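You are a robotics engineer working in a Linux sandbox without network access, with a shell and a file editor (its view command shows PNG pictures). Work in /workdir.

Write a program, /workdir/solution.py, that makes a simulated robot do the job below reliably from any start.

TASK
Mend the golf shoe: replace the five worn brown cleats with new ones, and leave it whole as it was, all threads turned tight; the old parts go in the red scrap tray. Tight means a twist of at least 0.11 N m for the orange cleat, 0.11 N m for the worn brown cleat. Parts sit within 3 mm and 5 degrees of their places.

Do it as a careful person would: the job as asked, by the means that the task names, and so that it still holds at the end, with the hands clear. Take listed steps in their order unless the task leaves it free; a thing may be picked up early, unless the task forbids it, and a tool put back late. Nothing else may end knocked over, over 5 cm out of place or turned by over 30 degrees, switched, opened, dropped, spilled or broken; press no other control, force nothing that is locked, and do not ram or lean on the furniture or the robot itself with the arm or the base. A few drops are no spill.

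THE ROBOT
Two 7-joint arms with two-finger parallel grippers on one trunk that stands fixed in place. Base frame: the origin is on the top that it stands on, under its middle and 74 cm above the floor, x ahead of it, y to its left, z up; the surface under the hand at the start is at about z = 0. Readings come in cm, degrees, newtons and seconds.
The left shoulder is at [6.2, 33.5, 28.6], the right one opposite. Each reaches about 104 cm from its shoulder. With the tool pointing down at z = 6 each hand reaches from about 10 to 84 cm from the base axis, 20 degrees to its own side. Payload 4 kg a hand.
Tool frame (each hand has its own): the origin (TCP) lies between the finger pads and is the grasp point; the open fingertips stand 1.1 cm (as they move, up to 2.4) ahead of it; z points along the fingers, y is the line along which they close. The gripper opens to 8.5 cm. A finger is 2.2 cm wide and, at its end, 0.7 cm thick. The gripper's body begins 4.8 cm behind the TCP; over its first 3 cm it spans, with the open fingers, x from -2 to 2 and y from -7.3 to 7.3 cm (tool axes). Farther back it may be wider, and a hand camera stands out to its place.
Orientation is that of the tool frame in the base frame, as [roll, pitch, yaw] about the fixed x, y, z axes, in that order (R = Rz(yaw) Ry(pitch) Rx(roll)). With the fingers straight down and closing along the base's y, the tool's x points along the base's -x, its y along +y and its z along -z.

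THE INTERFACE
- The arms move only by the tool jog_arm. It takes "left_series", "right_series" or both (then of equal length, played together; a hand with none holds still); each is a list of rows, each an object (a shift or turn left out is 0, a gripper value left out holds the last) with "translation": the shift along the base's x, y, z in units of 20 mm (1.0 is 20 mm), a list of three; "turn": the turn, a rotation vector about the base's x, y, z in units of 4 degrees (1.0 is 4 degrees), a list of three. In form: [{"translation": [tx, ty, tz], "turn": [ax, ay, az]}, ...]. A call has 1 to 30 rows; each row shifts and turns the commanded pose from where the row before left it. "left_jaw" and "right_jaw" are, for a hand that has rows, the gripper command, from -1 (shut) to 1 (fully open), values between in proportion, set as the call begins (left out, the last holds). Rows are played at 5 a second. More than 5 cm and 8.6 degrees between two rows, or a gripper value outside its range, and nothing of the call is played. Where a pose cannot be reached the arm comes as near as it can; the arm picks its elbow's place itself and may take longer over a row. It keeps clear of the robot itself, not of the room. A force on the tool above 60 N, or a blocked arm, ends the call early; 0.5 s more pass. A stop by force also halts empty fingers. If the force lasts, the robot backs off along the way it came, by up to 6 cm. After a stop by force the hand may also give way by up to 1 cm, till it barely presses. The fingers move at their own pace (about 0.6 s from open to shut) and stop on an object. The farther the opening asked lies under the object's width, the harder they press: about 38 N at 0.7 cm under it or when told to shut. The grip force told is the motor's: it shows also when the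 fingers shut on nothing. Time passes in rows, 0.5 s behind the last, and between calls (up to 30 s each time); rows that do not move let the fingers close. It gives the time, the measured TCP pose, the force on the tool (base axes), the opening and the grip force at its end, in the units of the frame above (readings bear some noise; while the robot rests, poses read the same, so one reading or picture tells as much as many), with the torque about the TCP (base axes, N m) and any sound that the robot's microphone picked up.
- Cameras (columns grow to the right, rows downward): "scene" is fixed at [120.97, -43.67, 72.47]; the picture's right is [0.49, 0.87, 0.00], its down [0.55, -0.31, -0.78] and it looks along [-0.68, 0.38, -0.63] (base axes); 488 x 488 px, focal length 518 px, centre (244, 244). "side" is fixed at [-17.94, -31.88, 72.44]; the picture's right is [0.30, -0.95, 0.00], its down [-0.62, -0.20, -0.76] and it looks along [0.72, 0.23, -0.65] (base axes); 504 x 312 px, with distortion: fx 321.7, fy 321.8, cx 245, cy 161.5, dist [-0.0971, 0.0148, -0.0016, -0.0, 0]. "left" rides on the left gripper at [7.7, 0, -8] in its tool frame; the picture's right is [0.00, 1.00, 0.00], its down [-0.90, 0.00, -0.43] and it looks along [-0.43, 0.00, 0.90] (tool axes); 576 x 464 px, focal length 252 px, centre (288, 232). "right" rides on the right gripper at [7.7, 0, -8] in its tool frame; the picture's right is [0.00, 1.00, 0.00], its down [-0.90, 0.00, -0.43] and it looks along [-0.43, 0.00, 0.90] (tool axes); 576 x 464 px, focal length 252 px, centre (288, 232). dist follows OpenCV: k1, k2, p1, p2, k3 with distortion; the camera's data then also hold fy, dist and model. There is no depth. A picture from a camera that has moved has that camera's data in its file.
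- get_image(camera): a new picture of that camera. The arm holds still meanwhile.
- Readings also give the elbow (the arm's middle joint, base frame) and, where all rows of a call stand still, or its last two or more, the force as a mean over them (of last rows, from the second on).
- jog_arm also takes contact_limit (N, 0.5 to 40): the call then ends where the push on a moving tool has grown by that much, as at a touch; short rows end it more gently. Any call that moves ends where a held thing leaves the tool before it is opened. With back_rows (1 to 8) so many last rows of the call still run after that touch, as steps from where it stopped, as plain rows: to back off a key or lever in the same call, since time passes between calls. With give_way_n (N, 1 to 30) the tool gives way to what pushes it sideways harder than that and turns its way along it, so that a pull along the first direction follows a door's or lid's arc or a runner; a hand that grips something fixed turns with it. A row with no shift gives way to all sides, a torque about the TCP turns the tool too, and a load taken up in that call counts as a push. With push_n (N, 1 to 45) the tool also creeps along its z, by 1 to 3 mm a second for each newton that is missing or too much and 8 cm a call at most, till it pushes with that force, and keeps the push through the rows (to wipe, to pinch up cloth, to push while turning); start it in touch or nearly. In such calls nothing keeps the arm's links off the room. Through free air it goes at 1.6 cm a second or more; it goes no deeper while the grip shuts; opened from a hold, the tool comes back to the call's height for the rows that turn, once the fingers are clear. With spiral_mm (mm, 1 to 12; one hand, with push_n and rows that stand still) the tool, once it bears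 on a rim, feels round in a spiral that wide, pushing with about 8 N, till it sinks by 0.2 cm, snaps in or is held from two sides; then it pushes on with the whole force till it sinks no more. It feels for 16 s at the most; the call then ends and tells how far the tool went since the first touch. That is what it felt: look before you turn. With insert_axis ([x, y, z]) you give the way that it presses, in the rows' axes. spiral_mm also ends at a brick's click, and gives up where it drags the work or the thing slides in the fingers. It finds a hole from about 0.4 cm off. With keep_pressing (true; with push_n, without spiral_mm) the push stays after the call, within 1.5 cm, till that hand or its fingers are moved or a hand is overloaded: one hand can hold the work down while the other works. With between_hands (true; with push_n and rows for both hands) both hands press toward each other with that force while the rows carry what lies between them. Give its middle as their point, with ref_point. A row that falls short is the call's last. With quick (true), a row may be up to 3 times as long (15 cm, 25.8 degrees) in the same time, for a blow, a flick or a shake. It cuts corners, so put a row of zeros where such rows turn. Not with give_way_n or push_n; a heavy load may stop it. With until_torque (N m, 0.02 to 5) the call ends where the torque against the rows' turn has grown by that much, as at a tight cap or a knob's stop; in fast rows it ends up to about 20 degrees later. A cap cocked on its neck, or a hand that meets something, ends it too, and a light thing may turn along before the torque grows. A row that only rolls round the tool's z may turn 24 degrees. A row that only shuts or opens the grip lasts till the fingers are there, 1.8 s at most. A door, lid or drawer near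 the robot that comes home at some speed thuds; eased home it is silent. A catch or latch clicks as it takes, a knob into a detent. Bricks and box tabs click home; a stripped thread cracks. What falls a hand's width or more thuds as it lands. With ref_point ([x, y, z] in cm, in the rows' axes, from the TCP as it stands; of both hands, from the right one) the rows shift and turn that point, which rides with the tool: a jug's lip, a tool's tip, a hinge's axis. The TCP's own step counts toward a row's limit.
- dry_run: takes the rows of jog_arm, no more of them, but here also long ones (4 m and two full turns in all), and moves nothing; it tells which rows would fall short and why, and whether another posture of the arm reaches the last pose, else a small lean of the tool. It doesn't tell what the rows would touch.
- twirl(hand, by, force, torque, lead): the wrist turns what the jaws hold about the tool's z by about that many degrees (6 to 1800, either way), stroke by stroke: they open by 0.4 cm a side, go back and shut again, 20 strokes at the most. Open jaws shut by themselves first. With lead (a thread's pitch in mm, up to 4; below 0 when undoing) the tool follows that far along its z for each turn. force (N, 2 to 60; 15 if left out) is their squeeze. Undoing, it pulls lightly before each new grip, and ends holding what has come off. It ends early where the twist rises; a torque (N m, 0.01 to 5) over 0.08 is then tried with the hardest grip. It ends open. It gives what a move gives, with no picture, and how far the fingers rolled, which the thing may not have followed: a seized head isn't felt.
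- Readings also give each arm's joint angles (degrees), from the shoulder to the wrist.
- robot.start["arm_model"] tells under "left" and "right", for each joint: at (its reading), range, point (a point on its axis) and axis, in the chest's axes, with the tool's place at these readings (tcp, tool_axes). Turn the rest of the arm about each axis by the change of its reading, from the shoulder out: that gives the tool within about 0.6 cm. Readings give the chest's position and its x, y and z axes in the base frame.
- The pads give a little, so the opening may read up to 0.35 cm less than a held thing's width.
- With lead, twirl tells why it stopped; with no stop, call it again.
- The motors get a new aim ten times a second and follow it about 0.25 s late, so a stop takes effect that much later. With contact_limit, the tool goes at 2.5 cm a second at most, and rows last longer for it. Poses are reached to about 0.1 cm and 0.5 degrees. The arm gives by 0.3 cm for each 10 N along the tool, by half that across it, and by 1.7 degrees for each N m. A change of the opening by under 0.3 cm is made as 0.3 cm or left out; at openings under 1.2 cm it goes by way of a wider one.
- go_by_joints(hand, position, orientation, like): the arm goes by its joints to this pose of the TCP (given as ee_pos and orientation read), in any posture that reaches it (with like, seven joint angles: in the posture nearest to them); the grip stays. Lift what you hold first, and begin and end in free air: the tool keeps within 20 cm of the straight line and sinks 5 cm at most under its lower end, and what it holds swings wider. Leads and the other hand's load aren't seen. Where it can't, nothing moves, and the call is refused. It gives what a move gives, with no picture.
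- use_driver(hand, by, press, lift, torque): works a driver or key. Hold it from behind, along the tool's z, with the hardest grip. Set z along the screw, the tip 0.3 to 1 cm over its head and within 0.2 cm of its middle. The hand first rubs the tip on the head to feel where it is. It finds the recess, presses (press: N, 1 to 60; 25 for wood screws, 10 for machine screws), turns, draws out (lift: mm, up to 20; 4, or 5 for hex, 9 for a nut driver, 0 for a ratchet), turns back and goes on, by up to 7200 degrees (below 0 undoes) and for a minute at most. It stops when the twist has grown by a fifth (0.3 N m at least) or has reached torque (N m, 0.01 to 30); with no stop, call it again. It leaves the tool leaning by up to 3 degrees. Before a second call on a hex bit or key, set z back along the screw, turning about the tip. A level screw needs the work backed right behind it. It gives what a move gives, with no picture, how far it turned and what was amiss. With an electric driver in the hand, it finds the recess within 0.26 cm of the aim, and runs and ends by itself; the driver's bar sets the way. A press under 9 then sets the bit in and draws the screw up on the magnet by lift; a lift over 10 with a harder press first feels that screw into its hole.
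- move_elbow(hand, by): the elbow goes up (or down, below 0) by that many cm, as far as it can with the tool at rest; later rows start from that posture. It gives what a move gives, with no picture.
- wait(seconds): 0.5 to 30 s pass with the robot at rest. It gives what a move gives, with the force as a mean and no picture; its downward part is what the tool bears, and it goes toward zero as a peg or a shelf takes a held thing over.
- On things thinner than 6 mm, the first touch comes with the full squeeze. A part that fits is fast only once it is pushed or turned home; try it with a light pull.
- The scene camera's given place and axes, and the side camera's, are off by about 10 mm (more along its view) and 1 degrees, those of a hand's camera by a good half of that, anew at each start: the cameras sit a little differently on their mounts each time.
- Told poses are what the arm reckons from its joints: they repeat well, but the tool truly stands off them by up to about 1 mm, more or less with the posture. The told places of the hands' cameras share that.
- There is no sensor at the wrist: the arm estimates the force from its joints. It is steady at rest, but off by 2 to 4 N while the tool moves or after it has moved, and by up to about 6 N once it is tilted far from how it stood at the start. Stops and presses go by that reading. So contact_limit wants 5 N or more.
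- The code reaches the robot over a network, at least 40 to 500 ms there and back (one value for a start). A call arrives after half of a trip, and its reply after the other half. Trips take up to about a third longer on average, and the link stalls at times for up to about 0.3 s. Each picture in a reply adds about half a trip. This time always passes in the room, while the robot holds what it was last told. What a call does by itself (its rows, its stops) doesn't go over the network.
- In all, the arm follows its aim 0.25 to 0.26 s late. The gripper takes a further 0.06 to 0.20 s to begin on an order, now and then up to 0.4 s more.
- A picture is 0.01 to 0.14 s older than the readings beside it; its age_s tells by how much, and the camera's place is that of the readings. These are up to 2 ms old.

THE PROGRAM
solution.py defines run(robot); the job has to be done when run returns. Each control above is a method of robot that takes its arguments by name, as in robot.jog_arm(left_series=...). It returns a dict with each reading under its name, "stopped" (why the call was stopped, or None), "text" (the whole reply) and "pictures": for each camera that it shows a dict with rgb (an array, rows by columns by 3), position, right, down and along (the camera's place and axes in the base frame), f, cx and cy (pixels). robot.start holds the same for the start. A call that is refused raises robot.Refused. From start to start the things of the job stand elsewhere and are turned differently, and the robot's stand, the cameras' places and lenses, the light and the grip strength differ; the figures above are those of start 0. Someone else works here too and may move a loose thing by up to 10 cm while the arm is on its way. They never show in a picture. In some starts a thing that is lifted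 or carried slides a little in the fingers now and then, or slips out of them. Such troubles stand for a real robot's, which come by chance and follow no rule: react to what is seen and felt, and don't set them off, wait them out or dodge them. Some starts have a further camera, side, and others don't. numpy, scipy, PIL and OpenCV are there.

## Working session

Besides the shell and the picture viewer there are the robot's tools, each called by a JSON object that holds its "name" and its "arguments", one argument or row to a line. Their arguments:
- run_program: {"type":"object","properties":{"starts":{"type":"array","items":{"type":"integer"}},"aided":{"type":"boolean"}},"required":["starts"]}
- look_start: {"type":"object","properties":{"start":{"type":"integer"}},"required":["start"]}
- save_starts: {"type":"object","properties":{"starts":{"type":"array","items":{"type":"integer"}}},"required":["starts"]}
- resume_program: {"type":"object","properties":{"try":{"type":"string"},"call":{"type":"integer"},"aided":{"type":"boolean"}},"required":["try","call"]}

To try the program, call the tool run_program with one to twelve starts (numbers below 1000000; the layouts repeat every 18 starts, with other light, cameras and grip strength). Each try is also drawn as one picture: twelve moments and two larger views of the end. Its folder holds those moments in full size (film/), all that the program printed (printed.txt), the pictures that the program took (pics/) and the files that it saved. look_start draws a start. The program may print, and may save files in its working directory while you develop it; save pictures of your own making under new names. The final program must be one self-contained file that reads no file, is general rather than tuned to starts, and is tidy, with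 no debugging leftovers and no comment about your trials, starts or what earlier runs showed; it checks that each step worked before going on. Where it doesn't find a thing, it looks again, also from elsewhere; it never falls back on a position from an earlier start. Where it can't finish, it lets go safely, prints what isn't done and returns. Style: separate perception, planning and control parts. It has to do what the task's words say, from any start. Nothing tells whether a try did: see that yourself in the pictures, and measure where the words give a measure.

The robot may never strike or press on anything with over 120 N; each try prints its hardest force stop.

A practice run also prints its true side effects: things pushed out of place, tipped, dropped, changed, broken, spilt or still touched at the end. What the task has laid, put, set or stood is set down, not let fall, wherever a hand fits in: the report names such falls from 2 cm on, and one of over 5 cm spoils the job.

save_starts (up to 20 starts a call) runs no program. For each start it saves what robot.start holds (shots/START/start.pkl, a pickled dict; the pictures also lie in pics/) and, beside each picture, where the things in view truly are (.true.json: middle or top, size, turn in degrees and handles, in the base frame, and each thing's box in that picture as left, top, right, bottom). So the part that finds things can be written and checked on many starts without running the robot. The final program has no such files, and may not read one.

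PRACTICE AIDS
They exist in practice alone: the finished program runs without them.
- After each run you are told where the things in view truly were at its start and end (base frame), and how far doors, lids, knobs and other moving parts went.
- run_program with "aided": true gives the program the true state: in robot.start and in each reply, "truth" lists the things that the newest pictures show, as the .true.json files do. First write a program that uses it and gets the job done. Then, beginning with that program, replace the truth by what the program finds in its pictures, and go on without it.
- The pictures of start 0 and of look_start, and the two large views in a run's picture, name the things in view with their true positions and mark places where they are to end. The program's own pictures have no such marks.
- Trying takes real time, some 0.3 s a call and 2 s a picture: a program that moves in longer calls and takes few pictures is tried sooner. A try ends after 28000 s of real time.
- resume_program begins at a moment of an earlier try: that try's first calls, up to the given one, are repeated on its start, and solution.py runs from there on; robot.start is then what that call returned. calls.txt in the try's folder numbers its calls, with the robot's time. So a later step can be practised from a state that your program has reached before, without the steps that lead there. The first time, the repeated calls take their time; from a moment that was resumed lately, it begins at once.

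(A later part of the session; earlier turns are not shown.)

View /workdir/tmp/m_scene0.png

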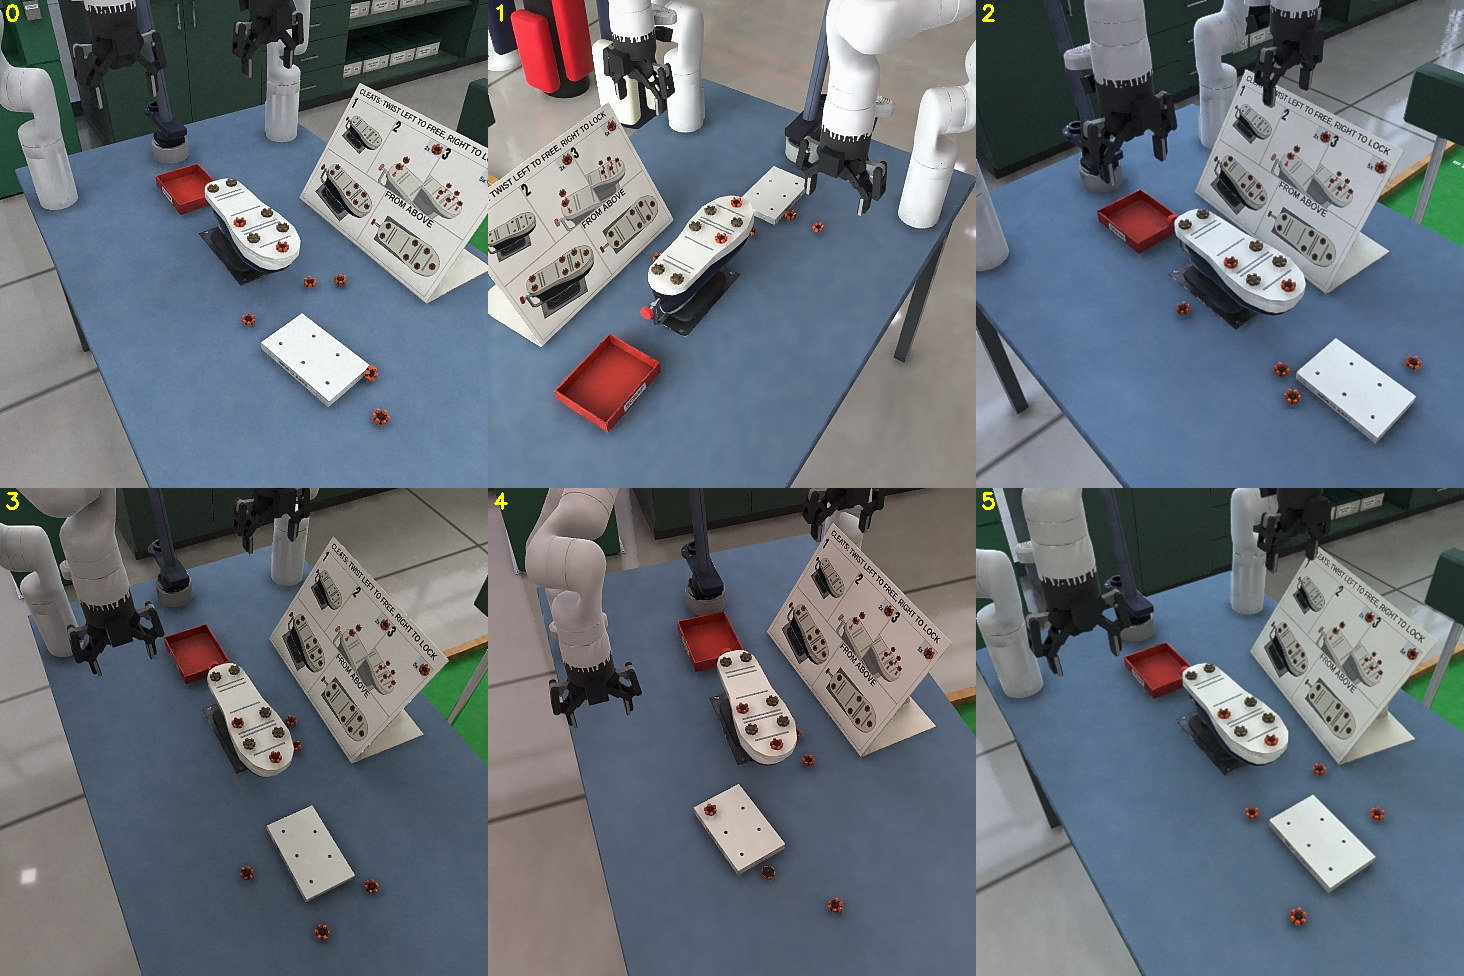

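View /workdir/tmp/m_scene1.png

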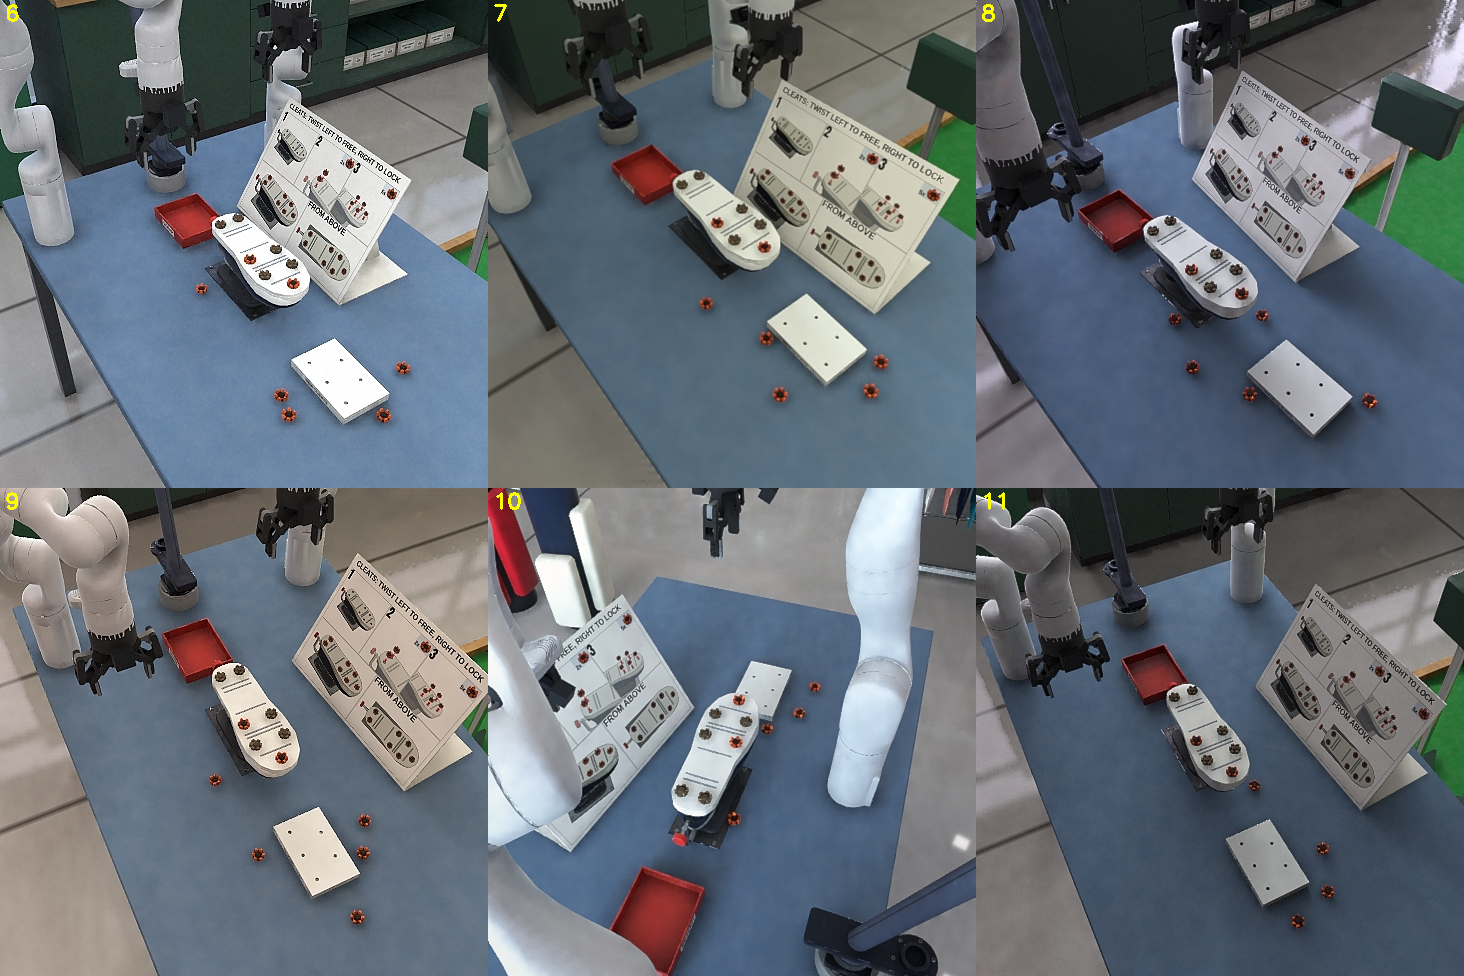

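View /workdir/tmp/m_scene2.png

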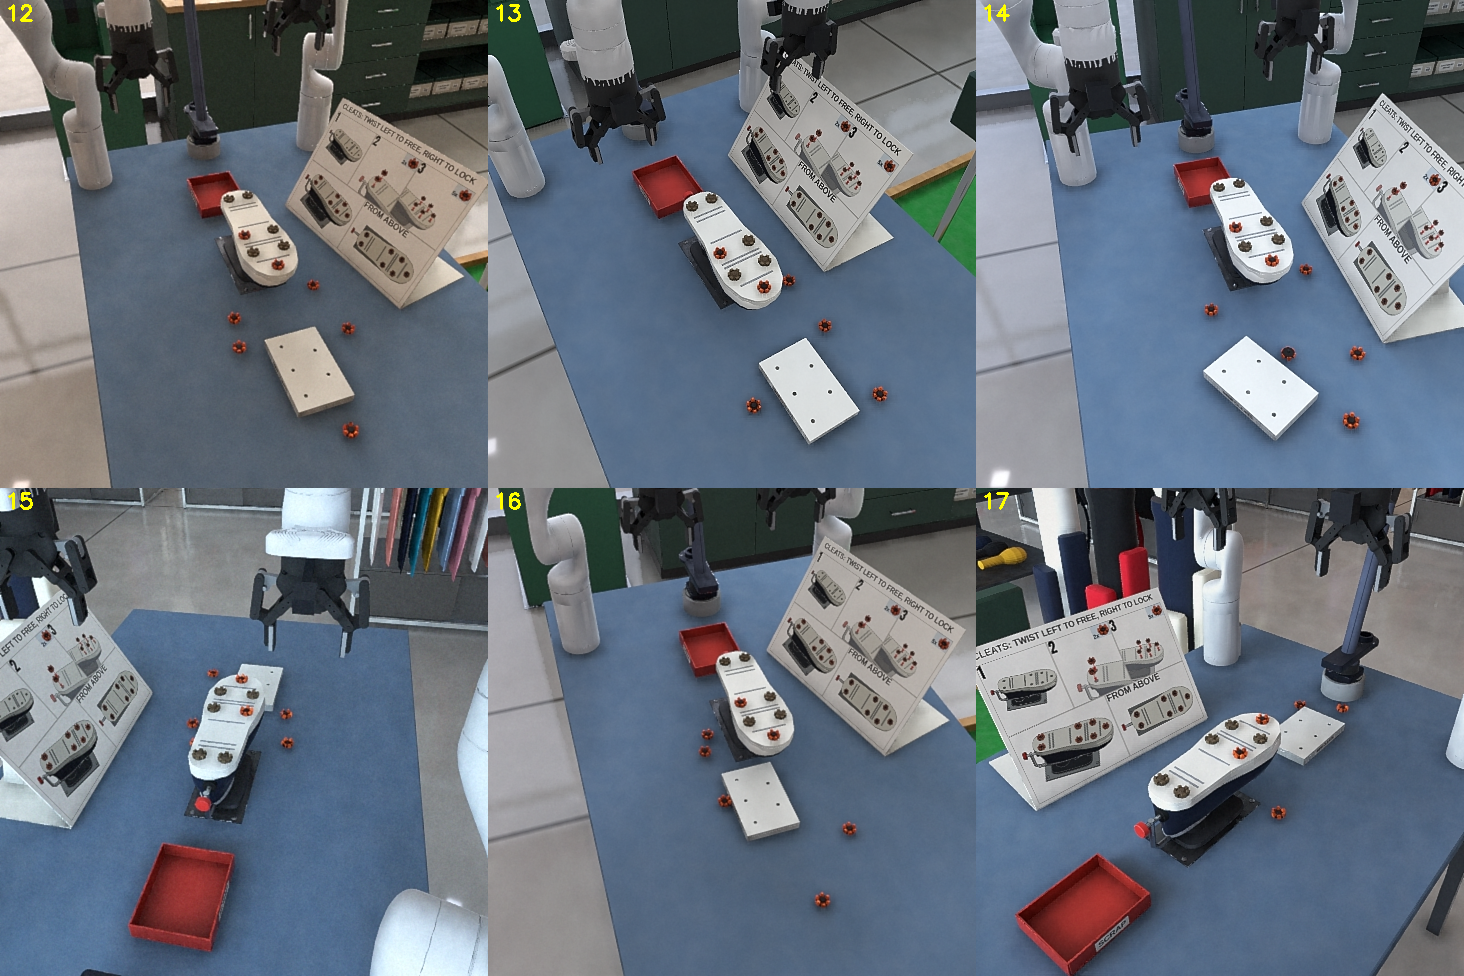

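```bash
cd /workdir; cat > tmp/truth.py <<'E'
import json,glob
def truth(i):
    out={}
    for f in glob.glob(f'/workdir/shots/{i}/pics/*.true.json'):
        for t in json.load(open(f))['things']:
            if 'centre' in t: out[(t['name'],tuple(t['centre']))]=t
    return [out[k] for k in sorted(out)]
if __name__=='__main__':
  for i in range(18):
    print('==',i)
    for t in truth(i):
        print('  ',t['name'][:14],t['centre'],t['size'] if 'cleat' not in t['name'] else '',t['yaw'],t['tilt'],t['foot_top_z'])
E
python3 tmp/truth.py
```

```text
== 0
   leaflet [57.1, 28.9, 13.3] [42.0, 19.3, 26.5] 1.0 0 [0.0, 26.5]
   orange cleat [52.0, -6.6, 12.7]  0.0 0 [12.1, 13.4]
   orange cleat [62.4, -3.5, 12.7]  0.0 0 [12.1, 13.4]
   orange cleat [62.7, 3.4, 0.7]  147.0 0 [0.0, 1.4]
   orange cleat [65.2, -12.3, 0.7]  153.0 0 [0.0, 1.4]
   orange cleat [65.2, 9.1, 0.7]  150.0 0 [0.0, 1.4]
   orange cleat [86.0, -0.7, 1.1]  110.0 59 [-0.5, 2.8]
   orange cleat [93.2, -4.5, 0.7]  -134.0 0 [0.0, 1.4]
   red scrap tray [20.0, -3.5, 1.5] [15.0, 12.0, 3.0] 0.0 0 [0.0, 3.0]
   worn brown cle [38.8, -5.7, 12.7]  0.0 0 [12.1, 13.4]
   worn brown cle [38.8, -1.3, 12.7]  0.0 0 [12.1, 13.4]
   worn brown cle [52.0, -0.4, 12.7]  0.0 0 [12.1, 13.4]
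   worn brown cle [57.5, -6.7, 12.7]  0.0 0 [12.1, 13.4]
   worn brown cle [57.5, -0.3, 12.7]  0.0 0 [12.1, 13.4]
== 1
   leaflet [59.7, -22.4, 13.3] [42.0, 19.3, 26.5] 180.0 0 [0.0, 26.5]
   orange cleat [23.2, 8.9, 0.7]  125.0 0 [0.0, 1.4]
   orange cleat [23.2, 16.1, 0.7]  123.0 0 [0.0, 1.4]
   orange cleat [32.0, -4.4, 0.7]  -122.0 0 [0.0, 1.4]
   orange cleat [32.5, 3.8, 0.7]  1.0 0 [0.0, 1.4]
   orange cleat [37.6, 3.5, 12.7]  -180.0 0 [12.1, 13.4]
   orange cleat [48.0, 6.6, 12.7]  -180.0 0 [12.1, 13.4]
   orange cleat [50.3, -8.0, 0.7]  -50.0 0 [0.0, 1.4]
   white cleat ho [19.0, 2.1, 0.9]  179.0 0 [0.0, 1.8]
   worn brown cle [42.5, 0.3, 12.7]  -180.0 0 [12.1, 13.4]
   worn brown cle [42.5, 6.7, 12.7]  -180.0 0 [12.1, 13.4]
   worn brown cle [48.0, 0.4, 12.7]  -180.0 0 [12.1, 13.4]
   worn brown cle [61.2, 1.3, 12.7]  -180.0 0 [12.1, 13.4]
   worn brown cle [61.2, 5.7, 12.7]  -180.0 0 [12.1, 13.4]
== 2
   leaflet [41.1, 21.0, 13.3] [42.0, 19.3, 26.5] -4.0 0 [0.0, 26.5]
   orange cleat [45.9, -12.9, 0.7]  134.0 0 [0.0, 1.4]
   orange cleat [46.0, 4.2, 0.7]  145.0 0 [0.0, 1.4]
   orange cleat [52.0, -6.6, 12.7]  0.0 0 [12.1, 13.4]
   orange cleat [62.4, -3.5, 12.7]  0.0 0 [12.1, 13.4]
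   orange cleat [67.6, -9.6, 0.7]  -89.0 0 [0.0, 1.4]
   orange cleat [72.3, -12.2, 0.7]  -81.0 0 [0.0, 1.4]
   orange cleat [81.9, 7.7, 0.7]  -19.0 0 [0.0, 1.4]
   red scrap tray [20.0, -3.5, 1.5] [15.0, 12.0, 3.0] 0.0 0 [0.0, 3.0]
   worn brown cle [38.8, -5.7, 12.7]  0.0 0 [12.1, 13.4]
   worn brown cle [38.8, -1.3, 12.7]  0.0 0 [12.1, 13.4]
   worn brown cle [52.0, -0.4, 12.7]  0.0 0 [12.1, 13.4]
   worn brown cle [57.5, -6.7, 12.7]  0.0 0 [12.1, 13.4]
   worn brown cle [57.5, -0.3, 12.7]  0.0 0 [12.1, 13.4]
== 3
   leaflet [48.6, 25.2, 13.3] [42.0, 19.3, 26.5] -2.0 0 [0.0, 26.5]
   orange cleat [53.8, 8.4, 0.7]  -70.0 0 [0.0, 1.4]
   orange cleat [57.0, -6.6, 12.7]  0.0 0 [12.1, 13.4]
   orange cleat [60.3, 5.9, 0.7]  -10.0 0 [0.0, 1.4]
   orange cleat [67.4, -3.5, 12.7]  0.0 0 [12.1, 13.4]
   orange cleat [81.7, -16.3, 0.7]  82.0 0 [0.0, 1.4]
   orange cleat [93.9, 3.6, 0.7]  -166.0 0 [0.0, 1.4]
   orange cleat [96.9, -8.8, 0.7]  179.0 0 [0.0, 1.4]
   red scrap tray [25.0, -3.5, 1.5] [15.0, 12.0, 3.0] 0.0 0 [0.0, 3.0]
   worn brown cle [43.8, -5.7, 12.7]  0.0 0 [12.1, 13.4]
   worn brown cle [43.8, -1.3, 12.7]  0.0 0 [12.1, 13.4]
   worn brown cle [57.0, -0.4, 12.7]  0.0 0 [12.1, 13.4]
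   worn brown cle [62.5, -6.7, 12.7]  0.0 0 [12.1, 13.4]
   worn brown cle [62.5, -0.3, 12.7]  0.0 0 [12.1, 13.4]
== 4
   leaflet [35.0, 22.9, 13.3] [42.0, 19.3, 26.5] 7.0 0 [0.0, 26.5]
   orange cleat [47.0, -6.6, 12.7]  0.0 0 [12.1, 13.4]
   orange cleat [47.4, 5.4, 0.7]  143.0 0 [0.0, 1.4]
   orange cleat [54.8, 5.2, 0.7]  -171.0 0 [0.0, 1.4]
   orange cleat [57.4, -3.5, 12.7]  0.0 0 [12.1, 13.4]
   orange cleat [60.7, -17.7, 2.0]  -124.0 0 [1.4, 2.7]
   orange cleat [75.8, -11.5, 0.7]  -3.0 180 [0.0, 1.4]
   orange cleat [85.7, -2.6, 0.7]  -153.0 0 [0.0, 1.4]
   white cleat ho [65.4, -13.7, 0.9]  14.0 0 [0.0, 1.8]
   worn brown cle [33.8, -5.7, 12.7]  0.0 0 [12.1, 13.4]
   worn brown cle [33.8, -1.3, 12.7]  0.0 0 [12.1, 13.4]
   worn brown cle [47.0, -0.4, 12.7]  0.0 0 [12.1, 13.4]
   worn brown cle [52.5, -6.7, 12.7]  0.0 0 [12.1, 13.4]
   worn brown cle [52.5, -0.3, 12.7]  0.0 0 [12.1, 13.4]
== 5
   leaflet [47.4, 25.5, 13.3] [42.0, 19.3, 26.5] -11.0 0 [0.0, 26.5]
   orange cleat [52.0, -6.6, 12.7]  0.0 0 [12.1, 13.4]
   orange cleat [55.7, 4.1, 0.7]  178.0 0 [0.0, 1.4]
   orange cleat [62.4, -3.5, 12.7]  0.0 0 [12.1, 13.4]
   orange cleat [65.4, 7.5, 0.7]  176.0 0 [0.0, 1.4]
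   orange cleat [66.5, -10.0, 0.7]  -91.0 0 [0.0, 1.4]
   orange cleat [79.5, 9.2, 0.7]  -174.0 0 [0.0, 1.4]
   orange cleat [86.6, -15.8, 0.7]  13.0 0 [0.0, 1.4]
   worn brown cle [38.8, -5.7, 12.7]  0.0 0 [12.1, 13.4]
   worn brown cle [38.8, -1.3, 12.7]  0.0 0 [12.1, 13.4]
   worn brown cle [52.0, -0.4, 12.7]  0.0 0 [12.1, 13.4]
   worn brown cle [57.5, -6.7, 12.7]  0.0 0 [12.1, 13.4]
   worn brown cle [57.5, -0.3, 12.7]  0.0 0 [12.1, 13.4]
== 6
   leaflet [41.0, 19.1, 13.3] [42.0, 19.3, 26.5] -1.0 0 [0.0, 26.5]
   orange cleat [42.6, -13.0, 0.7]  -96.0 0 [0.0, 1.4]
   orange cleat [52.0, -6.6, 12.7]  0.0 0 [12.1, 13.4]
   orange cleat [62.4, -3.5, 12.7]  0.0 0 [12.1, 13.4]
   orange cleat [75.4, -14.7, 0.7]  -115.0 0 [0.0, 1.4]
   orange cleat [79.7, -16.0, 0.7]  -100.0 0 [0.0, 1.4]
   orange cleat [82.3, 8.5, 0.7]  -113.0 0 [0.0, 1.4]
   orange cleat [88.7, -1.9, 0.7]  -78.0 0 [0.0, 1.4]
   red scrap tray [20.0, -3.5, 1.5] [15.0, 12.0, 3.0] 0.0 0 [0.0, 3.0]
   worn brown cle [38.8, -5.7, 12.7]  0.0 0 [12.1, 13.4]
   worn brown cle [38.8, -1.3, 12.7]  0.0 0 [12.1, 13.4]
   worn brown cle [52.0, -0.4, 12.7]  0.0 0 [12.1, 13.4]
   worn brown cle [57.5, -6.7, 12.7]  0.0 0 [12.1, 13.4]
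   worn brown cle [57.5, -0.3, 12.7]  0.0 0 [12.1, 13.4]
== 7
   leaflet [59.6, 17.6, 13.3] [42.0, 19.3, 26.5] 4.0 0 [0.0, 26.5]
   orange cleat [52.0, -6.6, 12.7]  0.0 0 [12.1, 13.4]
   orange cleat [58.9, -15.0, 0.7]  -79.0 0 [0.0, 1.4]
   orange cleat [62.4, -3.5, 12.7]  0.0 0 [12.1, 13.4]
   orange cleat [72.4, -10.9, 0.7]  -7.0 0 [0.0, 1.4]
   orange cleat [82.4, -16.4, 0.7]  119.0 0 [0.0, 1.4]
   orange cleat [89.1, 2.2, 0.7]  -54.0 0 [0.0, 1.4]
   orange cleat [91.8, -3.5, 0.7]  56.0 0 [0.0, 1.4]
   red scrap tray [20.0, -3.5, 1.5] [15.0, 12.0, 3.0] 0.0 0 [0.0, 3.0]
   worn brown cle [38.8, -5.7, 12.7]  0.0 0 [12.1, 13.4]
   worn brown cle [38.8, -1.3, 12.7]  0.0 0 [12.1, 13.4]
   worn brown cle [52.0, -0.4, 12.7]  0.0 0 [12.1, 13.4]
   worn brown cle [57.5, -6.7, 12.7]  0.0 0 [12.1, 13.4]
   worn brown cle [57.5, -0.3, 12.7]  0.0 0 [12.1, 13.4]
== 8
   leaflet [41.1, 27.0, 13.3] [42.0, 19.3, 26.5] -8.0 0 [0.0, 26.5]
   orange cleat [51.5, -11.0, 0.7]  108.0 0 [0.0, 1.4]
   orange cleat [52.0, -6.6, 12.7]  0.0 0 [12.1, 13.4]
   orange cleat [62.3, -15.4, 0.7]  62.0 0 [0.0, 1.4]
   orange cleat [62.4, -3.5, 12.7]  0.0 0 [12.1, 13.4]
   orange cleat [62.4, 2.8, 0.7]  46.0 0 [0.0, 1.4]
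   orange cleat [73.3, -11.2, 0.7]  166.0 0 [0.0, 1.4]
   orange cleat [88.3, 3.8, 0.7]  28.0 0 [0.0, 1.4]
   red scrap tray [20.0, -3.5, 1.5] [15.0, 12.0, 3.0] 0.0 0 [0.0, 3.0]
   worn brown cle [38.8, -5.7, 12.7]  0.0 0 [12.1, 13.4]
   worn brown cle [38.8, -1.3, 12.7]  0.0 0 [12.1, 13.4]
   worn brown cle [52.0, -0.4, 12.7]  0.0 0 [12.1, 13.4]
   worn brown cle [57.5, -6.7, 12.7]  0.0 0 [12.1, 13.4]
   worn brown cle [57.5, -0.3, 12.7]  0.0 0 [12.1, 13.4]
== 9
   leaflet [52.0, 27.5, 13.3] [42.0, 19.3, 26.5] 6.0 0 [0.0, 26.5]
   orange cleat [52.0, -6.6, 12.7]  0.0 0 [12.1, 13.4]
   orange cleat [54.7, -14.5, 0.7]  -149.0 0 [0.0, 1.4]
   orange cleat [62.4, -3.5, 12.7]  0.0 0 [12.1, 13.4]
   orange cleat [73.8, -13.9, 0.7]  -180.0 0 [0.0, 1.4]
   orange cleat [76.4, 8.8, 0.7]  -13.0 0 [0.0, 1.4]
   orange cleat [82.3, 4.8, 0.7]  -68.0 0 [0.0, 1.4]
   orange cleat [92.9, -3.0, 0.7]  -62.0 0 [0.0, 1.4]
   red scrap tray [20.0, -3.5, 1.5] [15.0, 12.0, 3.0] 0.0 0 [0.0, 3.0]
   worn brown cle [38.8, -5.7, 12.7]  0.0 0 [12.1, 13.4]
   worn brown cle [38.8, -1.3, 12.7]  0.0 0 [12.1, 13.4]
   worn brown cle [52.0, -0.4, 12.7]  0.0 0 [12.1, 13.4]
   worn brown cle [57.5, -6.7, 12.7]  0.0 0 [12.1, 13.4]
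   worn brown cle [57.5, -0.3, 12.7]  0.0 0 [12.1, 13.4]
== 10
   leaflet [58.0, -23.9, 13.3] [42.0, 19.3, 26.5] -101.0 0 [0.0, 26.5]
   orange cleat [19.7, -58.1, 0.7]  41.0 0 [0.0, 1.4]
   orange cleat [21.0, -48.7, 0.7]  22.0 0 [0.0, 1.4]
   orange cleat [25.7, -18.0, 0.7]  108.0 0 [0.0, 1.4]
   orange cleat [26.5, -41.8, 0.7]  97.0 0 [0.0, 1.4]
   orange cleat [28.4, -27.0, 12.7]  -90.0 0 [12.1, 13.4]
   orange cleat [31.5, -37.4, 12.7]  -90.0 0 [12.1, 13.4]
   orange cleat [40.1, -42.5, 0.7]  134.0 0 [0.0, 1.4]
   red scrap tray [31.5, 5.0, 1.5] [15.0, 12.0, 3.0] -90.0 0 [0.0, 3.0]
   white cleat ho [31.5, -53.0, 0.9]  -90.0 0 [0.0, 1.8]
   worn brown cle [28.3, -32.5, 12.7]  -90.0 0 [12.1, 13.4]
   worn brown cle [29.3, -13.8, 12.7]  -90.0 0 [12.1, 13.4]
   worn brown cle [33.7, -13.8, 12.7]  -90.0 0 [12.1, 13.4]
   worn brown cle [34.6, -27.0, 12.7]  -90.0 0 [12.1, 13.4]
   worn brown cle [34.7, -32.5, 12.7]  -90.0 0 [12.1, 13.4]
== 11
   leaflet [59.6, 28.8, 13.3] [42.0, 19.3, 26.5] 4.0 0 [0.0, 26.5]
   orange cleat [54.6, 5.2, 0.7]  -172.0 0 [0.0, 1.4]
   orange cleat [57.0, -6.6, 12.7]  0.0 0 [12.1, 13.4]
   orange cleat [65.6, 3.2, 0.7]  85.0 0 [0.0, 1.4]
   orange cleat [67.4, -3.5, 12.7]  0.0 0 [12.1, 13.4]
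   orange cleat [85.6, 8.4, 0.7]  -159.0 0 [0.0, 1.4]
   orange cleat [94.0, 4.2, 0.7]  43.0 0 [0.0, 1.4]
   orange cleat [96.6, -4.2, 0.7]  29.0 0 [0.0, 1.4]
   red scrap tray [25.0, -3.5, 1.5] [15.0, 12.0, 3.0] 0.0 0 [0.0, 3.0]
   worn brown cle [43.8, -5.7, 12.7]  0.0 0 [12.1, 13.4]
   worn brown cle [43.8, -1.3, 12.7]  0.0 0 [12.1, 13.4]
   worn brown cle [57.0, -0.4, 12.7]  0.0 0 [12.1, 13.4]
   worn brown cle [62.5, -6.7, 12.7]  0.0 0 [12.1, 13.4]
   worn brown cle [62.5, -0.3, 12.7]  0.0 0 [12.1, 13.4]
== 12
   leaflet [52.8, 26.1, 13.3] [42.0, 19.3, 26.5] 12.0 0 [0.0, 26.5]
   orange cleat [57.0, -6.6, 12.7]  0.0 0 [12.1, 13.4]
   orange cleat [63.8, 6.7, 0.7]  -75.0 0 [0.0, 1.4]
   orange cleat [67.3, -12.2, 0.7]  -175.0 0 [0.0, 1.4]
   orange cleat [67.4, -3.5, 12.7]  0.0 0 [12.1, 13.4]
   orange cleat [74.4, -13.6, 0.7]  44.0 0 [0.0, 1.4]
   orange cleat [76.9, 8.1, 0.7]  84.0 0 [0.0, 1.4]
   orange cleat [96.2, -1.7, 0.7]  93.0 0 [0.0, 1.4]
   red scrap tray [25.0, -3.5, 1.5] [15.0, 12.0, 3.0] 0.0 0 [0.0, 3.0]
   worn brown cle [43.8, -5.7, 12.7]  0.0 0 [12.1, 13.4]
   worn brown cle [43.8, -1.3, 12.7]  0.0 0 [12.1, 13.4]
   worn brown cle [57.0, -0.4, 12.7]  0.0 0 [12.1, 13.4]
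   worn brown cle [62.5, -6.7, 12.7]  0.0 0 [12.1, 13.4]
   worn brown cle [62.5, -0.3, 12.7]  0.0 0 [12.1, 13.4]
== 13
   leaflet [42.7, 24.4, 13.3] [42.0, 19.3, 26.5] -1.0 0 [0.0, 26.5]
   orange cleat [51.0, 5.4, 0.7]  -127.0 0 [0.0, 1.4]
   orange cleat [57.0, -6.6, 12.7]  0.0 0 [12.1, 13.4]
   orange cleat [62.1, 6.7, 0.7]  -26.0 0 [0.0, 1.4]
   orange cleat [67.4, -3.5, 12.7]  0.0 0 [12.1, 13.4]
   orange cleat [74.4, 6.8, 0.7]  92.0 0 [0.0, 1.4]
   orange cleat [81.0, -13.4, 0.7]  98.0 0 [0.0, 1.4]
   orange cleat [90.3, 7.0, 0.7]  -168.0 0 [0.0, 1.4]
   red scrap tray [25.0, -3.5, 1.5] [15.0, 12.0, 3.0] 0.0 0 [0.0, 3.0]
   worn brown cle [43.8, -5.7, 12.7]  0.0 0 [12.1, 13.4]
   worn brown cle [43.8, -1.3, 12.7]  0.0 0 [12.1, 13.4]
   worn brown cle [57.0, -0.4, 12.7]  0.0 0 [12.1, 13.4]
   worn brown cle [62.5, -6.7, 12.7]  0.0 0 [12.1, 13.4]
   worn brown cle [62.5, -0.3, 12.7]  0.0 0 [12.1, 13.4]
== 14
   leaflet [55.9, 24.2, 13.3] [42.0, 19.3, 26.5] -4.0 0 [0.0, 26.5]
   orange cleat [52.0, -6.6, 12.7]  0.0 0 [12.1, 13.4]
   orange cleat [55.4, 7.6, 0.7]  -152.0 0 [0.0, 1.4]
   orange cleat [59.9, -13.9, 0.7]  38.0 0 [0.0, 1.4]
   orange cleat [62.4, -3.5, 12.7]  0.0 0 [12.1, 13.4]
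   orange cleat [73.2, -3.9, 0.7]  -16.0 180 [0.0, 1.4]
   orange cleat [77.1, 7.4, 0.7]  3.0 0 [0.0, 1.4]
   orange cleat [88.1, 0.2, 0.7]  -37.0 0 [0.0, 1.4]
   red scrap tray [20.0, -3.5, 1.5] [15.0, 12.0, 3.0] 0.0 0 [0.0, 3.0]
   worn brown cle [38.8, -5.7, 12.7]  0.0 0 [12.1, 13.4]
   worn brown cle [38.8, -1.3, 12.7]  0.0 0 [12.1, 13.4]
   worn brown cle [52.0, -0.4, 12.7]  0.0 0 [12.1, 13.4]
   worn brown cle [57.5, -6.7, 12.7]  0.0 0 [12.1, 13.4]
   worn brown cle [57.5, -0.3, 12.7]  0.0 0 [12.1, 13.4]
== 15
   leaflet [55.6, 29.8, 13.3] [42.0, 19.3, 26.5] 0.0 0 [0.0, 26.5]
   orange cleat [57.0, -6.6, 12.7]  0.0 0 [12.1, 13.4]
   orange cleat [60.3, 4.9, 0.7]  -76.0 0 [0.0, 1.4]
   orange cleat [63.7, -13.7, 0.7]  28.0 0 [0.0, 1.4]
   orange cleat [66.5, 7.4, 0.7]  -76.0 0 [0.0, 1.4]
   orange cleat [67.4, -3.5, 12.7]  0.0 0 [12.1, 13.4]
   orange cleat [73.4, -12.0, 0.7]  102.0 0 [0.0, 1.4]
   orange cleat [86.9, 8.1, 0.7]  57.0 0 [0.0, 1.4]
   red scrap tray [25.0, -3.5, 1.5] [15.0, 12.0, 3.0] 0.0 0 [0.0, 3.0]
   worn brown cle [43.8, -5.7, 12.7]  0.0 0 [12.1, 13.4]
   worn brown cle [43.8, -1.3, 12.7]  0.0 0 [12.1, 13.4]
   worn brown cle [57.0, -0.4, 12.7]  0.0 0 [12.1, 13.4]
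   worn brown cle [62.5, -6.7, 12.7]  0.0 0 [12.1, 13.4]
   worn brown cle [62.5, -0.3, 12.7]  0.0 0 [12.1, 13.4]
== 16
   leaflet [41.0, 24.7, 13.3] [42.0, 19.3, 26.5] 16.0 0 [0.0, 26.5]
   orange cleat [47.1, -12.3, 0.7]  90.0 0 [0.0, 1.4]
   orange cleat [51.7, -14.2, 0.7]  17.0 0 [0.0, 1.4]
   orange cleat [52.0, -6.6, 12.7]  0.0 0 [12.1, 13.4]
   orange cleat [62.4, -3.5, 12.7]  0.0 0 [12.1, 13.4]
   orange cleat [65.5, -14.3, 0.7]  -61.0 0 [0.0, 1.4]
   orange cleat [79.0, 6.1, 0.7]  104.0 0 [0.0, 1.4]
   orange cleat [91.4, -4.7, 0.7]  -17.0 0 [0.0, 1.4]
   red scrap tray [20.0, -3.5, 1.5] [15.0, 12.0, 3.0] 0.0 0 [0.0, 3.0]
   worn brown cle [38.8, -5.7, 12.7]  0.0 0 [12.1, 13.4]
   worn brown cle [38.8, -1.3, 12.7]  0.0 0 [12.1, 13.4]
   worn brown cle [52.0, -0.4, 12.7]  0.0 0 [12.1, 13.4]
   worn brown cle [57.5, -6.7, 12.7]  0.0 0 [12.1, 13.4]
   worn brown cle [57.5, -0.3, 12.7]  0.0 0 [12.1, 13.4]
== 17
   leaflet [50.0, -28.2, 13.3] [42.0, 19.3, 26.5] 174.0 0 [0.0, 26.5]
   orange cleat [7.8, 4.6, 0.7]  -109.0 0 [0.0, 1.4]
   orange cleat [12.8, -3.5, 0.7]  99.0 0 [0.0, 1.4]
   orange cleat [33.4, -1.6, 0.7]  -51.0 0 [0.0, 1.4]
   orange cleat [37.6, 3.5, 12.7]  180.0 0 [12.1, 13.4]
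   orange cleat [43.3, -3.7, 0.7]  -88.0 0 [0.0, 1.4]
   orange cleat [44.8, 13.1, 0.7]  160.0 0 [0.0, 1.4]
   orange cleat [48.0, 6.6, 12.7]  180.0 0 [12.1, 13.4]
   white cleat ho [22.0, 3.5, 0.9]  -180.0 0 [0.0, 1.8]
   worn brown cle [42.5, 0.3, 12.7]  180.0 0 [12.1, 13.4]
   worn brown cle [42.5, 6.7, 12.7]  180.0 0 [12.1, 13.4]
   worn brown cle [48.0, 0.4, 12.7]  180.0 0 [12.1, 13.4]
   worn brown cle [61.2, 1.3, 12.7]  180.0 0 [12.1, 13.4]
   worn brown cle [61.2, 5.7, 12.7]  180.0 0 [12.1, 13.4]
```

```bash
cd /workdir; mkdir -p dev; cat > dev/base.py <<'E'
import numpy as np, pickle, time
from scipy.spatial.transform import Rotation as Rot

def down(yaw=0.0, tilt=0.0):
    """yaw: heading of the camera's view (0: camera toward the robot, looking +x)."""
    return (Rot.from_euler('z', yaw, degrees=True) * Rot.from_euler('y', tilt, degrees=True)).as_matrix() @ np.diag([-1., 1., -1.])

class A:
    def __init__(s, robot, hand):
        s.r = robot; s.h = hand; s.take(robot.start); s.n = 0
    def take(s, rep):
        s.rep = rep
        s.p = np.array(rep[s.h + '_ee_pos']); s.R = Rot.from_euler('xyz', rep[s.h + '_orientation'], degrees=True).as_matrix()
        return rep
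    def show(s, tag=''):
        r = s.rep; h = s.h
        print(tag, 't', r['t'], 'p', r[h + '_ee_pos'], 'o', r[h + '_orientation'], 'F', r[h + '_force'], 'M', r[h + '_moment'], 'gap', r[h + '_finger_gap'], r[h + '_grip_force'], 'q', r[h + '_joint angles'], 'stop', r['stopped'], flush=True)
    def jog(s, rows, jaw=None, **k):
        if jaw is not None: k[s.h + '_jaw'] = jaw
        k[s.h + '_series'] = rows
        return s.take(s.r.jog_arm(**k))
    def move(s, p=None, R=None, jaw=None, step=3.0, ang=7.0, **k):
        p = s.p if p is None else np.array(p, float); R = s.R if R is None else R
        d = p - s.p; w = Rot.from_matrix(R @ s.R.T).as_rotvec(degrees=True)
        n = int(max(1, np.ceil(np.linalg.norm(d) / step), np.ceil(np.linalg.norm(w) / ang)))
        rows = [{'translation': list(d / n / 2), 'turn': list(w / n / 4)}] * n
        for i in range(0, n, 30):
            s.jog(rows[i:i + 30], jaw, **k)
            if s.rep['stopped']: break
        return s.rep
    def jaw(s, gap):
        return s.jog([{}] * 3, gap / 8.5 * 2 - 1)
    def pic(s, tag, cam=None):
        r = s.r.get_image(camera=cam or s.h)
        pickle.dump((r, s.rep), open(f'{tag}.pkl', 'wb'))
        return r
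E
cat > dev/e1.py <<'E'
def run(robot):
    a = A(robot, 'right')
    T = robot.start['truth']
    print(T)
    a.move([50, -3.5, 28], down(0)); a.show('over'); print(a.rep.keys(), a.rep['pictures'].keys()); print(a.rep['text'])
    r = a.pic('over'); print(r.keys()); print(r['text'])
    a.move([57.5, -6.7, 20], down(0), jaw=0.0); a.show('near'); a.pic('near')
    a.move([57.5, -6.7, 16], down(0)); a.show('near2'); a.pic('near2')
    a.jaw(3.2); a.show()
    a.move([57.5, -6.7, 15.0], down(0), step=0.3, contact_limit=6); a.show('near3'); a.pic('near3')
    a.move([57.5, -6.7, 14.0], down(0), step=0.1, contact_limit=6); a.show('touch'); print(a.rep['text'])
    a.move(a.p + [0, 0, 0.2]); a.show('up')
    a.jaw(0); a.show('shut'); a.pic('shut')
    for i in range(8):
        a.take(robot.twirl(hand='right', by=-90, force=30, lead=-1.0)); a.show('twirl'); print(a.rep['text']); a.pic(f'tw{i}')
        print([t for t in a.rep.get('truth', []) if abs(t.get('centre', [0,0])[0] - 57.5) < 1])
    a.jaw(0); a.show('shut')
    a.move(a.p + [0, 0, 4], step=0.3, contact_limit=8); a.show('lift'); a.pic('lift')
    a.move(a.p + [0, 4, 0]); a.pic('lift2'); a.pic('lift2s', 'scene')
E
cat dev/base.py dev/e1.py > solution.py
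```

```text
(no output)
```

{"name": "run_program", "arguments": {
  "starts": [0],
  "aided": true
}}

```text
start 0: the program ran to its end; ended at 168 s after 35 calls; force stops 0; side effects: cleat worn is still touched; picture: runs/002_start0/film.png
truly, at the start (base frame, cm): orange cleat middle [86.0, -0.7, 1.1], turned 110.0 degrees; orange cleat middle [65.2, 9.1, 0.7], turned 150.0 degrees; orange cleat middle [52.0, -6.6, 12.7], turned 0.0 degrees; orange cleat middle [93.2, -4.5, 0.7], turned -134.0 degrees; orange cleat middle [65.2, -12.3, 0.7], turned 153.0 degrees; orange cleat middle [62.7, 3.4, 0.7], turned 147.0 degrees; orange cleat middle [62.4, -3.5, 12.7], turned 0.0 degrees; worn brown cleat middle [38.8, -5.7, 12.7], turned 0.0 degrees; worn brown cleat middle [38.8, -1.3, 12.7], turned 0.0 degrees; worn brown cleat middle [52.0, -0.4, 12.7], turned 0.0 degrees; worn brown cleat middle [57.5, -6.7, 12.7], turned 0.0 degrees; worn brown cleat middle [57.5, -0.3, 12.7], turned 0.0 degrees; red scrap tray top [20.0, -3.5, 0.4], turned 0.0 degrees; leaflet middle [57.1, 28.9, 13.3], turned 1.0 degrees; red scrap tray middle [20.0, -3.5, 1.5], turned 0.0 degrees
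truly, at the end (base frame, cm): orange cleat middle [86.0, -0.7, 1.1], turned 110.0 degrees; orange cleat middle [65.2, 9.1, 0.7], turned 150.0 degrees; orange cleat middle [52.0, -6.6, 12.7], turned 0.0 degrees; orange cleat middle [93.2, -4.5, 0.7], turned -134.0 degrees; orange cleat middle [65.2, -12.3, 0.7], turned 153.0 degrees; orange cleat middle [62.7, 3.4, 0.7], turned 147.0 degrees; orange cleat middle [62.4, -3.5, 12.7], turned 0.0 degrees; worn brown cleat middle [38.8, -5.7, 12.7], turned 0.0 degrees; worn brown cleat middle [38.8, -1.3, 12.7], turned 0.0 degrees; worn brown cleat middle [52.0, -0.4, 12.7], turned 0.0 degrees; worn brown cleat middle [57.5, -2.7, 17.0], turned 1.0 degrees; worn brown cleat middle [57.5, -0.3, 12.7], turned 0.0 degrees; red scrap tray top [20.0, -3.5, 0.4], turned 0.0 degrees; white cleat holder middle [78.4, -6.8, 0.9], turned 12.0 degrees; leaflet middle [57.1, 28.9, 13.3], turned 1.0 degrees; red scrap tray middle [20.0, -3.5, 1.5], turned 0.0 degrees
7]
right_force: [-0.8, -1.1, -1.0]
right_mean force: [-0.65, -1.2, -0.95]
right_moment: [0.09, -0.05, 0.04]
right_finger_gap: 3.6
right_grip_force: 0.1
right_joint angles: [5.6, 52.2, -47.2, 68.6, 36.9, 74.2, 157.5]
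right_elbow: [38.9, -30.49, 54.69]
chest position: [0.01, 0.01, 28.56]
chest axes: [[1.0, 0.0, 0.0], [0.0, 1.0, 0.0], [0.0, 0.0, 1.0]]
fingers rolled: -90.0
strokes: 2
[{'name': 'worn brown cleat', 'centre': [57.5, -6.7, 13.0], 'size': [2.5, 2.5, 1.3], 'yaw': -92.0, 'tilt': 0, 'foot_top_z': [12.4, 13.7]}, {'name': 'worn brown cleat', 'centre': [57.5, -0.3, 12.7], 'size': [2.5, 2.5, 1.3], 'yaw': 0.0, 'tilt': 0, 'foot_top_z': [12.1, 13.4]}, {'name': 'leaflet', 'centre': [57.1, 28.9, 13.3], 'size': [42.0, 19.3, 26.5], 'yaw': 1.0, 'tilt': 0, 'foot_top_z': [0.0, 26.5]}]
twirl t 162.4 p [57.52, -6.66, 15.48] o [-179.8, -0.3, 178.6] F [-0.8, -0.2, -0.1] M [-0.31, -0.15, -0.03] gap 3.68 0.1 q [8.4, 50.1, -39.9, 68.4, 31.2, 72.2, 131.2] stop None
t: 162.4
left_ee_pos: [36.57, 8.88, 35.38]
left_orientation: [180.0, 0.0, -179.9]
left_force: [-0.1, 0.2, 0.1]
left_mean force: [-0.09, 0.16, 0.09]
left_moment: [-0.04, -0.03, -0.01]
left_finger_gap: 8.53
left_grip_force: 0.0
left_joint angles: [24.2, 11.5, -17.5, 85.5, 3.5, 83.5, 138.2]
left_elbow: [13.69, 30.21, 69.91]
right_ee_pos: [57.52, -6.66, 15.48]
right_orientation: [-179.8, -0.3, 178.6]
right_force: [-0.8, -0.2, -0.1]
right_mean force: [-0.89, 0.03, -0.06]
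right_moment: [-0.31, -0.15, -0.03]
right_finger_gap: 3.68
right_grip_force: 0.1
right_joint angles: [8.4, 50.1, -39.9, 68.4, 31.2, 72.2, 131.2]
right_elbow: [37.8, -29.01, 55.9]
chest position: [0.01, 0.01, 28.56]
chest axes: [[1.0, 0.0, 0.0], [0.0, 1.0, 0.0], [0.0, 0.0, 1.0]]
fingers rolled: -90.0
strokes: 2
[{'name': 'worn brown cleat', 'centre': [57.5, -6.7, 13.0], 'size': [2.5, 2.5, 1.3], 'yaw': 1.0, 'tilt': 0, 'foot_top_z': [12.4, 13.7]}, {'name': 'worn brown cleat', 'centre': [57.5, -0.3, 12.7], 'size': [2.5, 2.5, 1.3], 'yaw': 0.0, 'tilt': 0, 'foot_top_z': [12.1, 13.4]}, {'name': 'leaflet', 'centre': [57.1, 28.9, 13.3], 'size': [42.0, 19.3, 26.5], 'yaw': 1.0, 'tilt': 0, 'foot_top_z': [0.0, 26.5]}]
shut t 163.9 p [57.52, -6.66, 15.48] o [-179.8, -0.2, 178.6] F [-1.0, -0.1, -0.1] M [-0.32, -0.18, -0.03] gap 2.44 37.7 q [8.4, 50.1, -39.9, 68.4, 31.2, 72.2, 131.2] stop None
lift t 167.2 p [57.52, -6.64, 19.51] o [-179.8, -0.3, 178.6] F [-0.9, 0.2, -1.5] M [-0.32, -0.26, -0.12] gap 2.44 37.6 q [8.7, 47.9, -40.8, 64.6, 29.8, 77.6, 132.7] stop None
```

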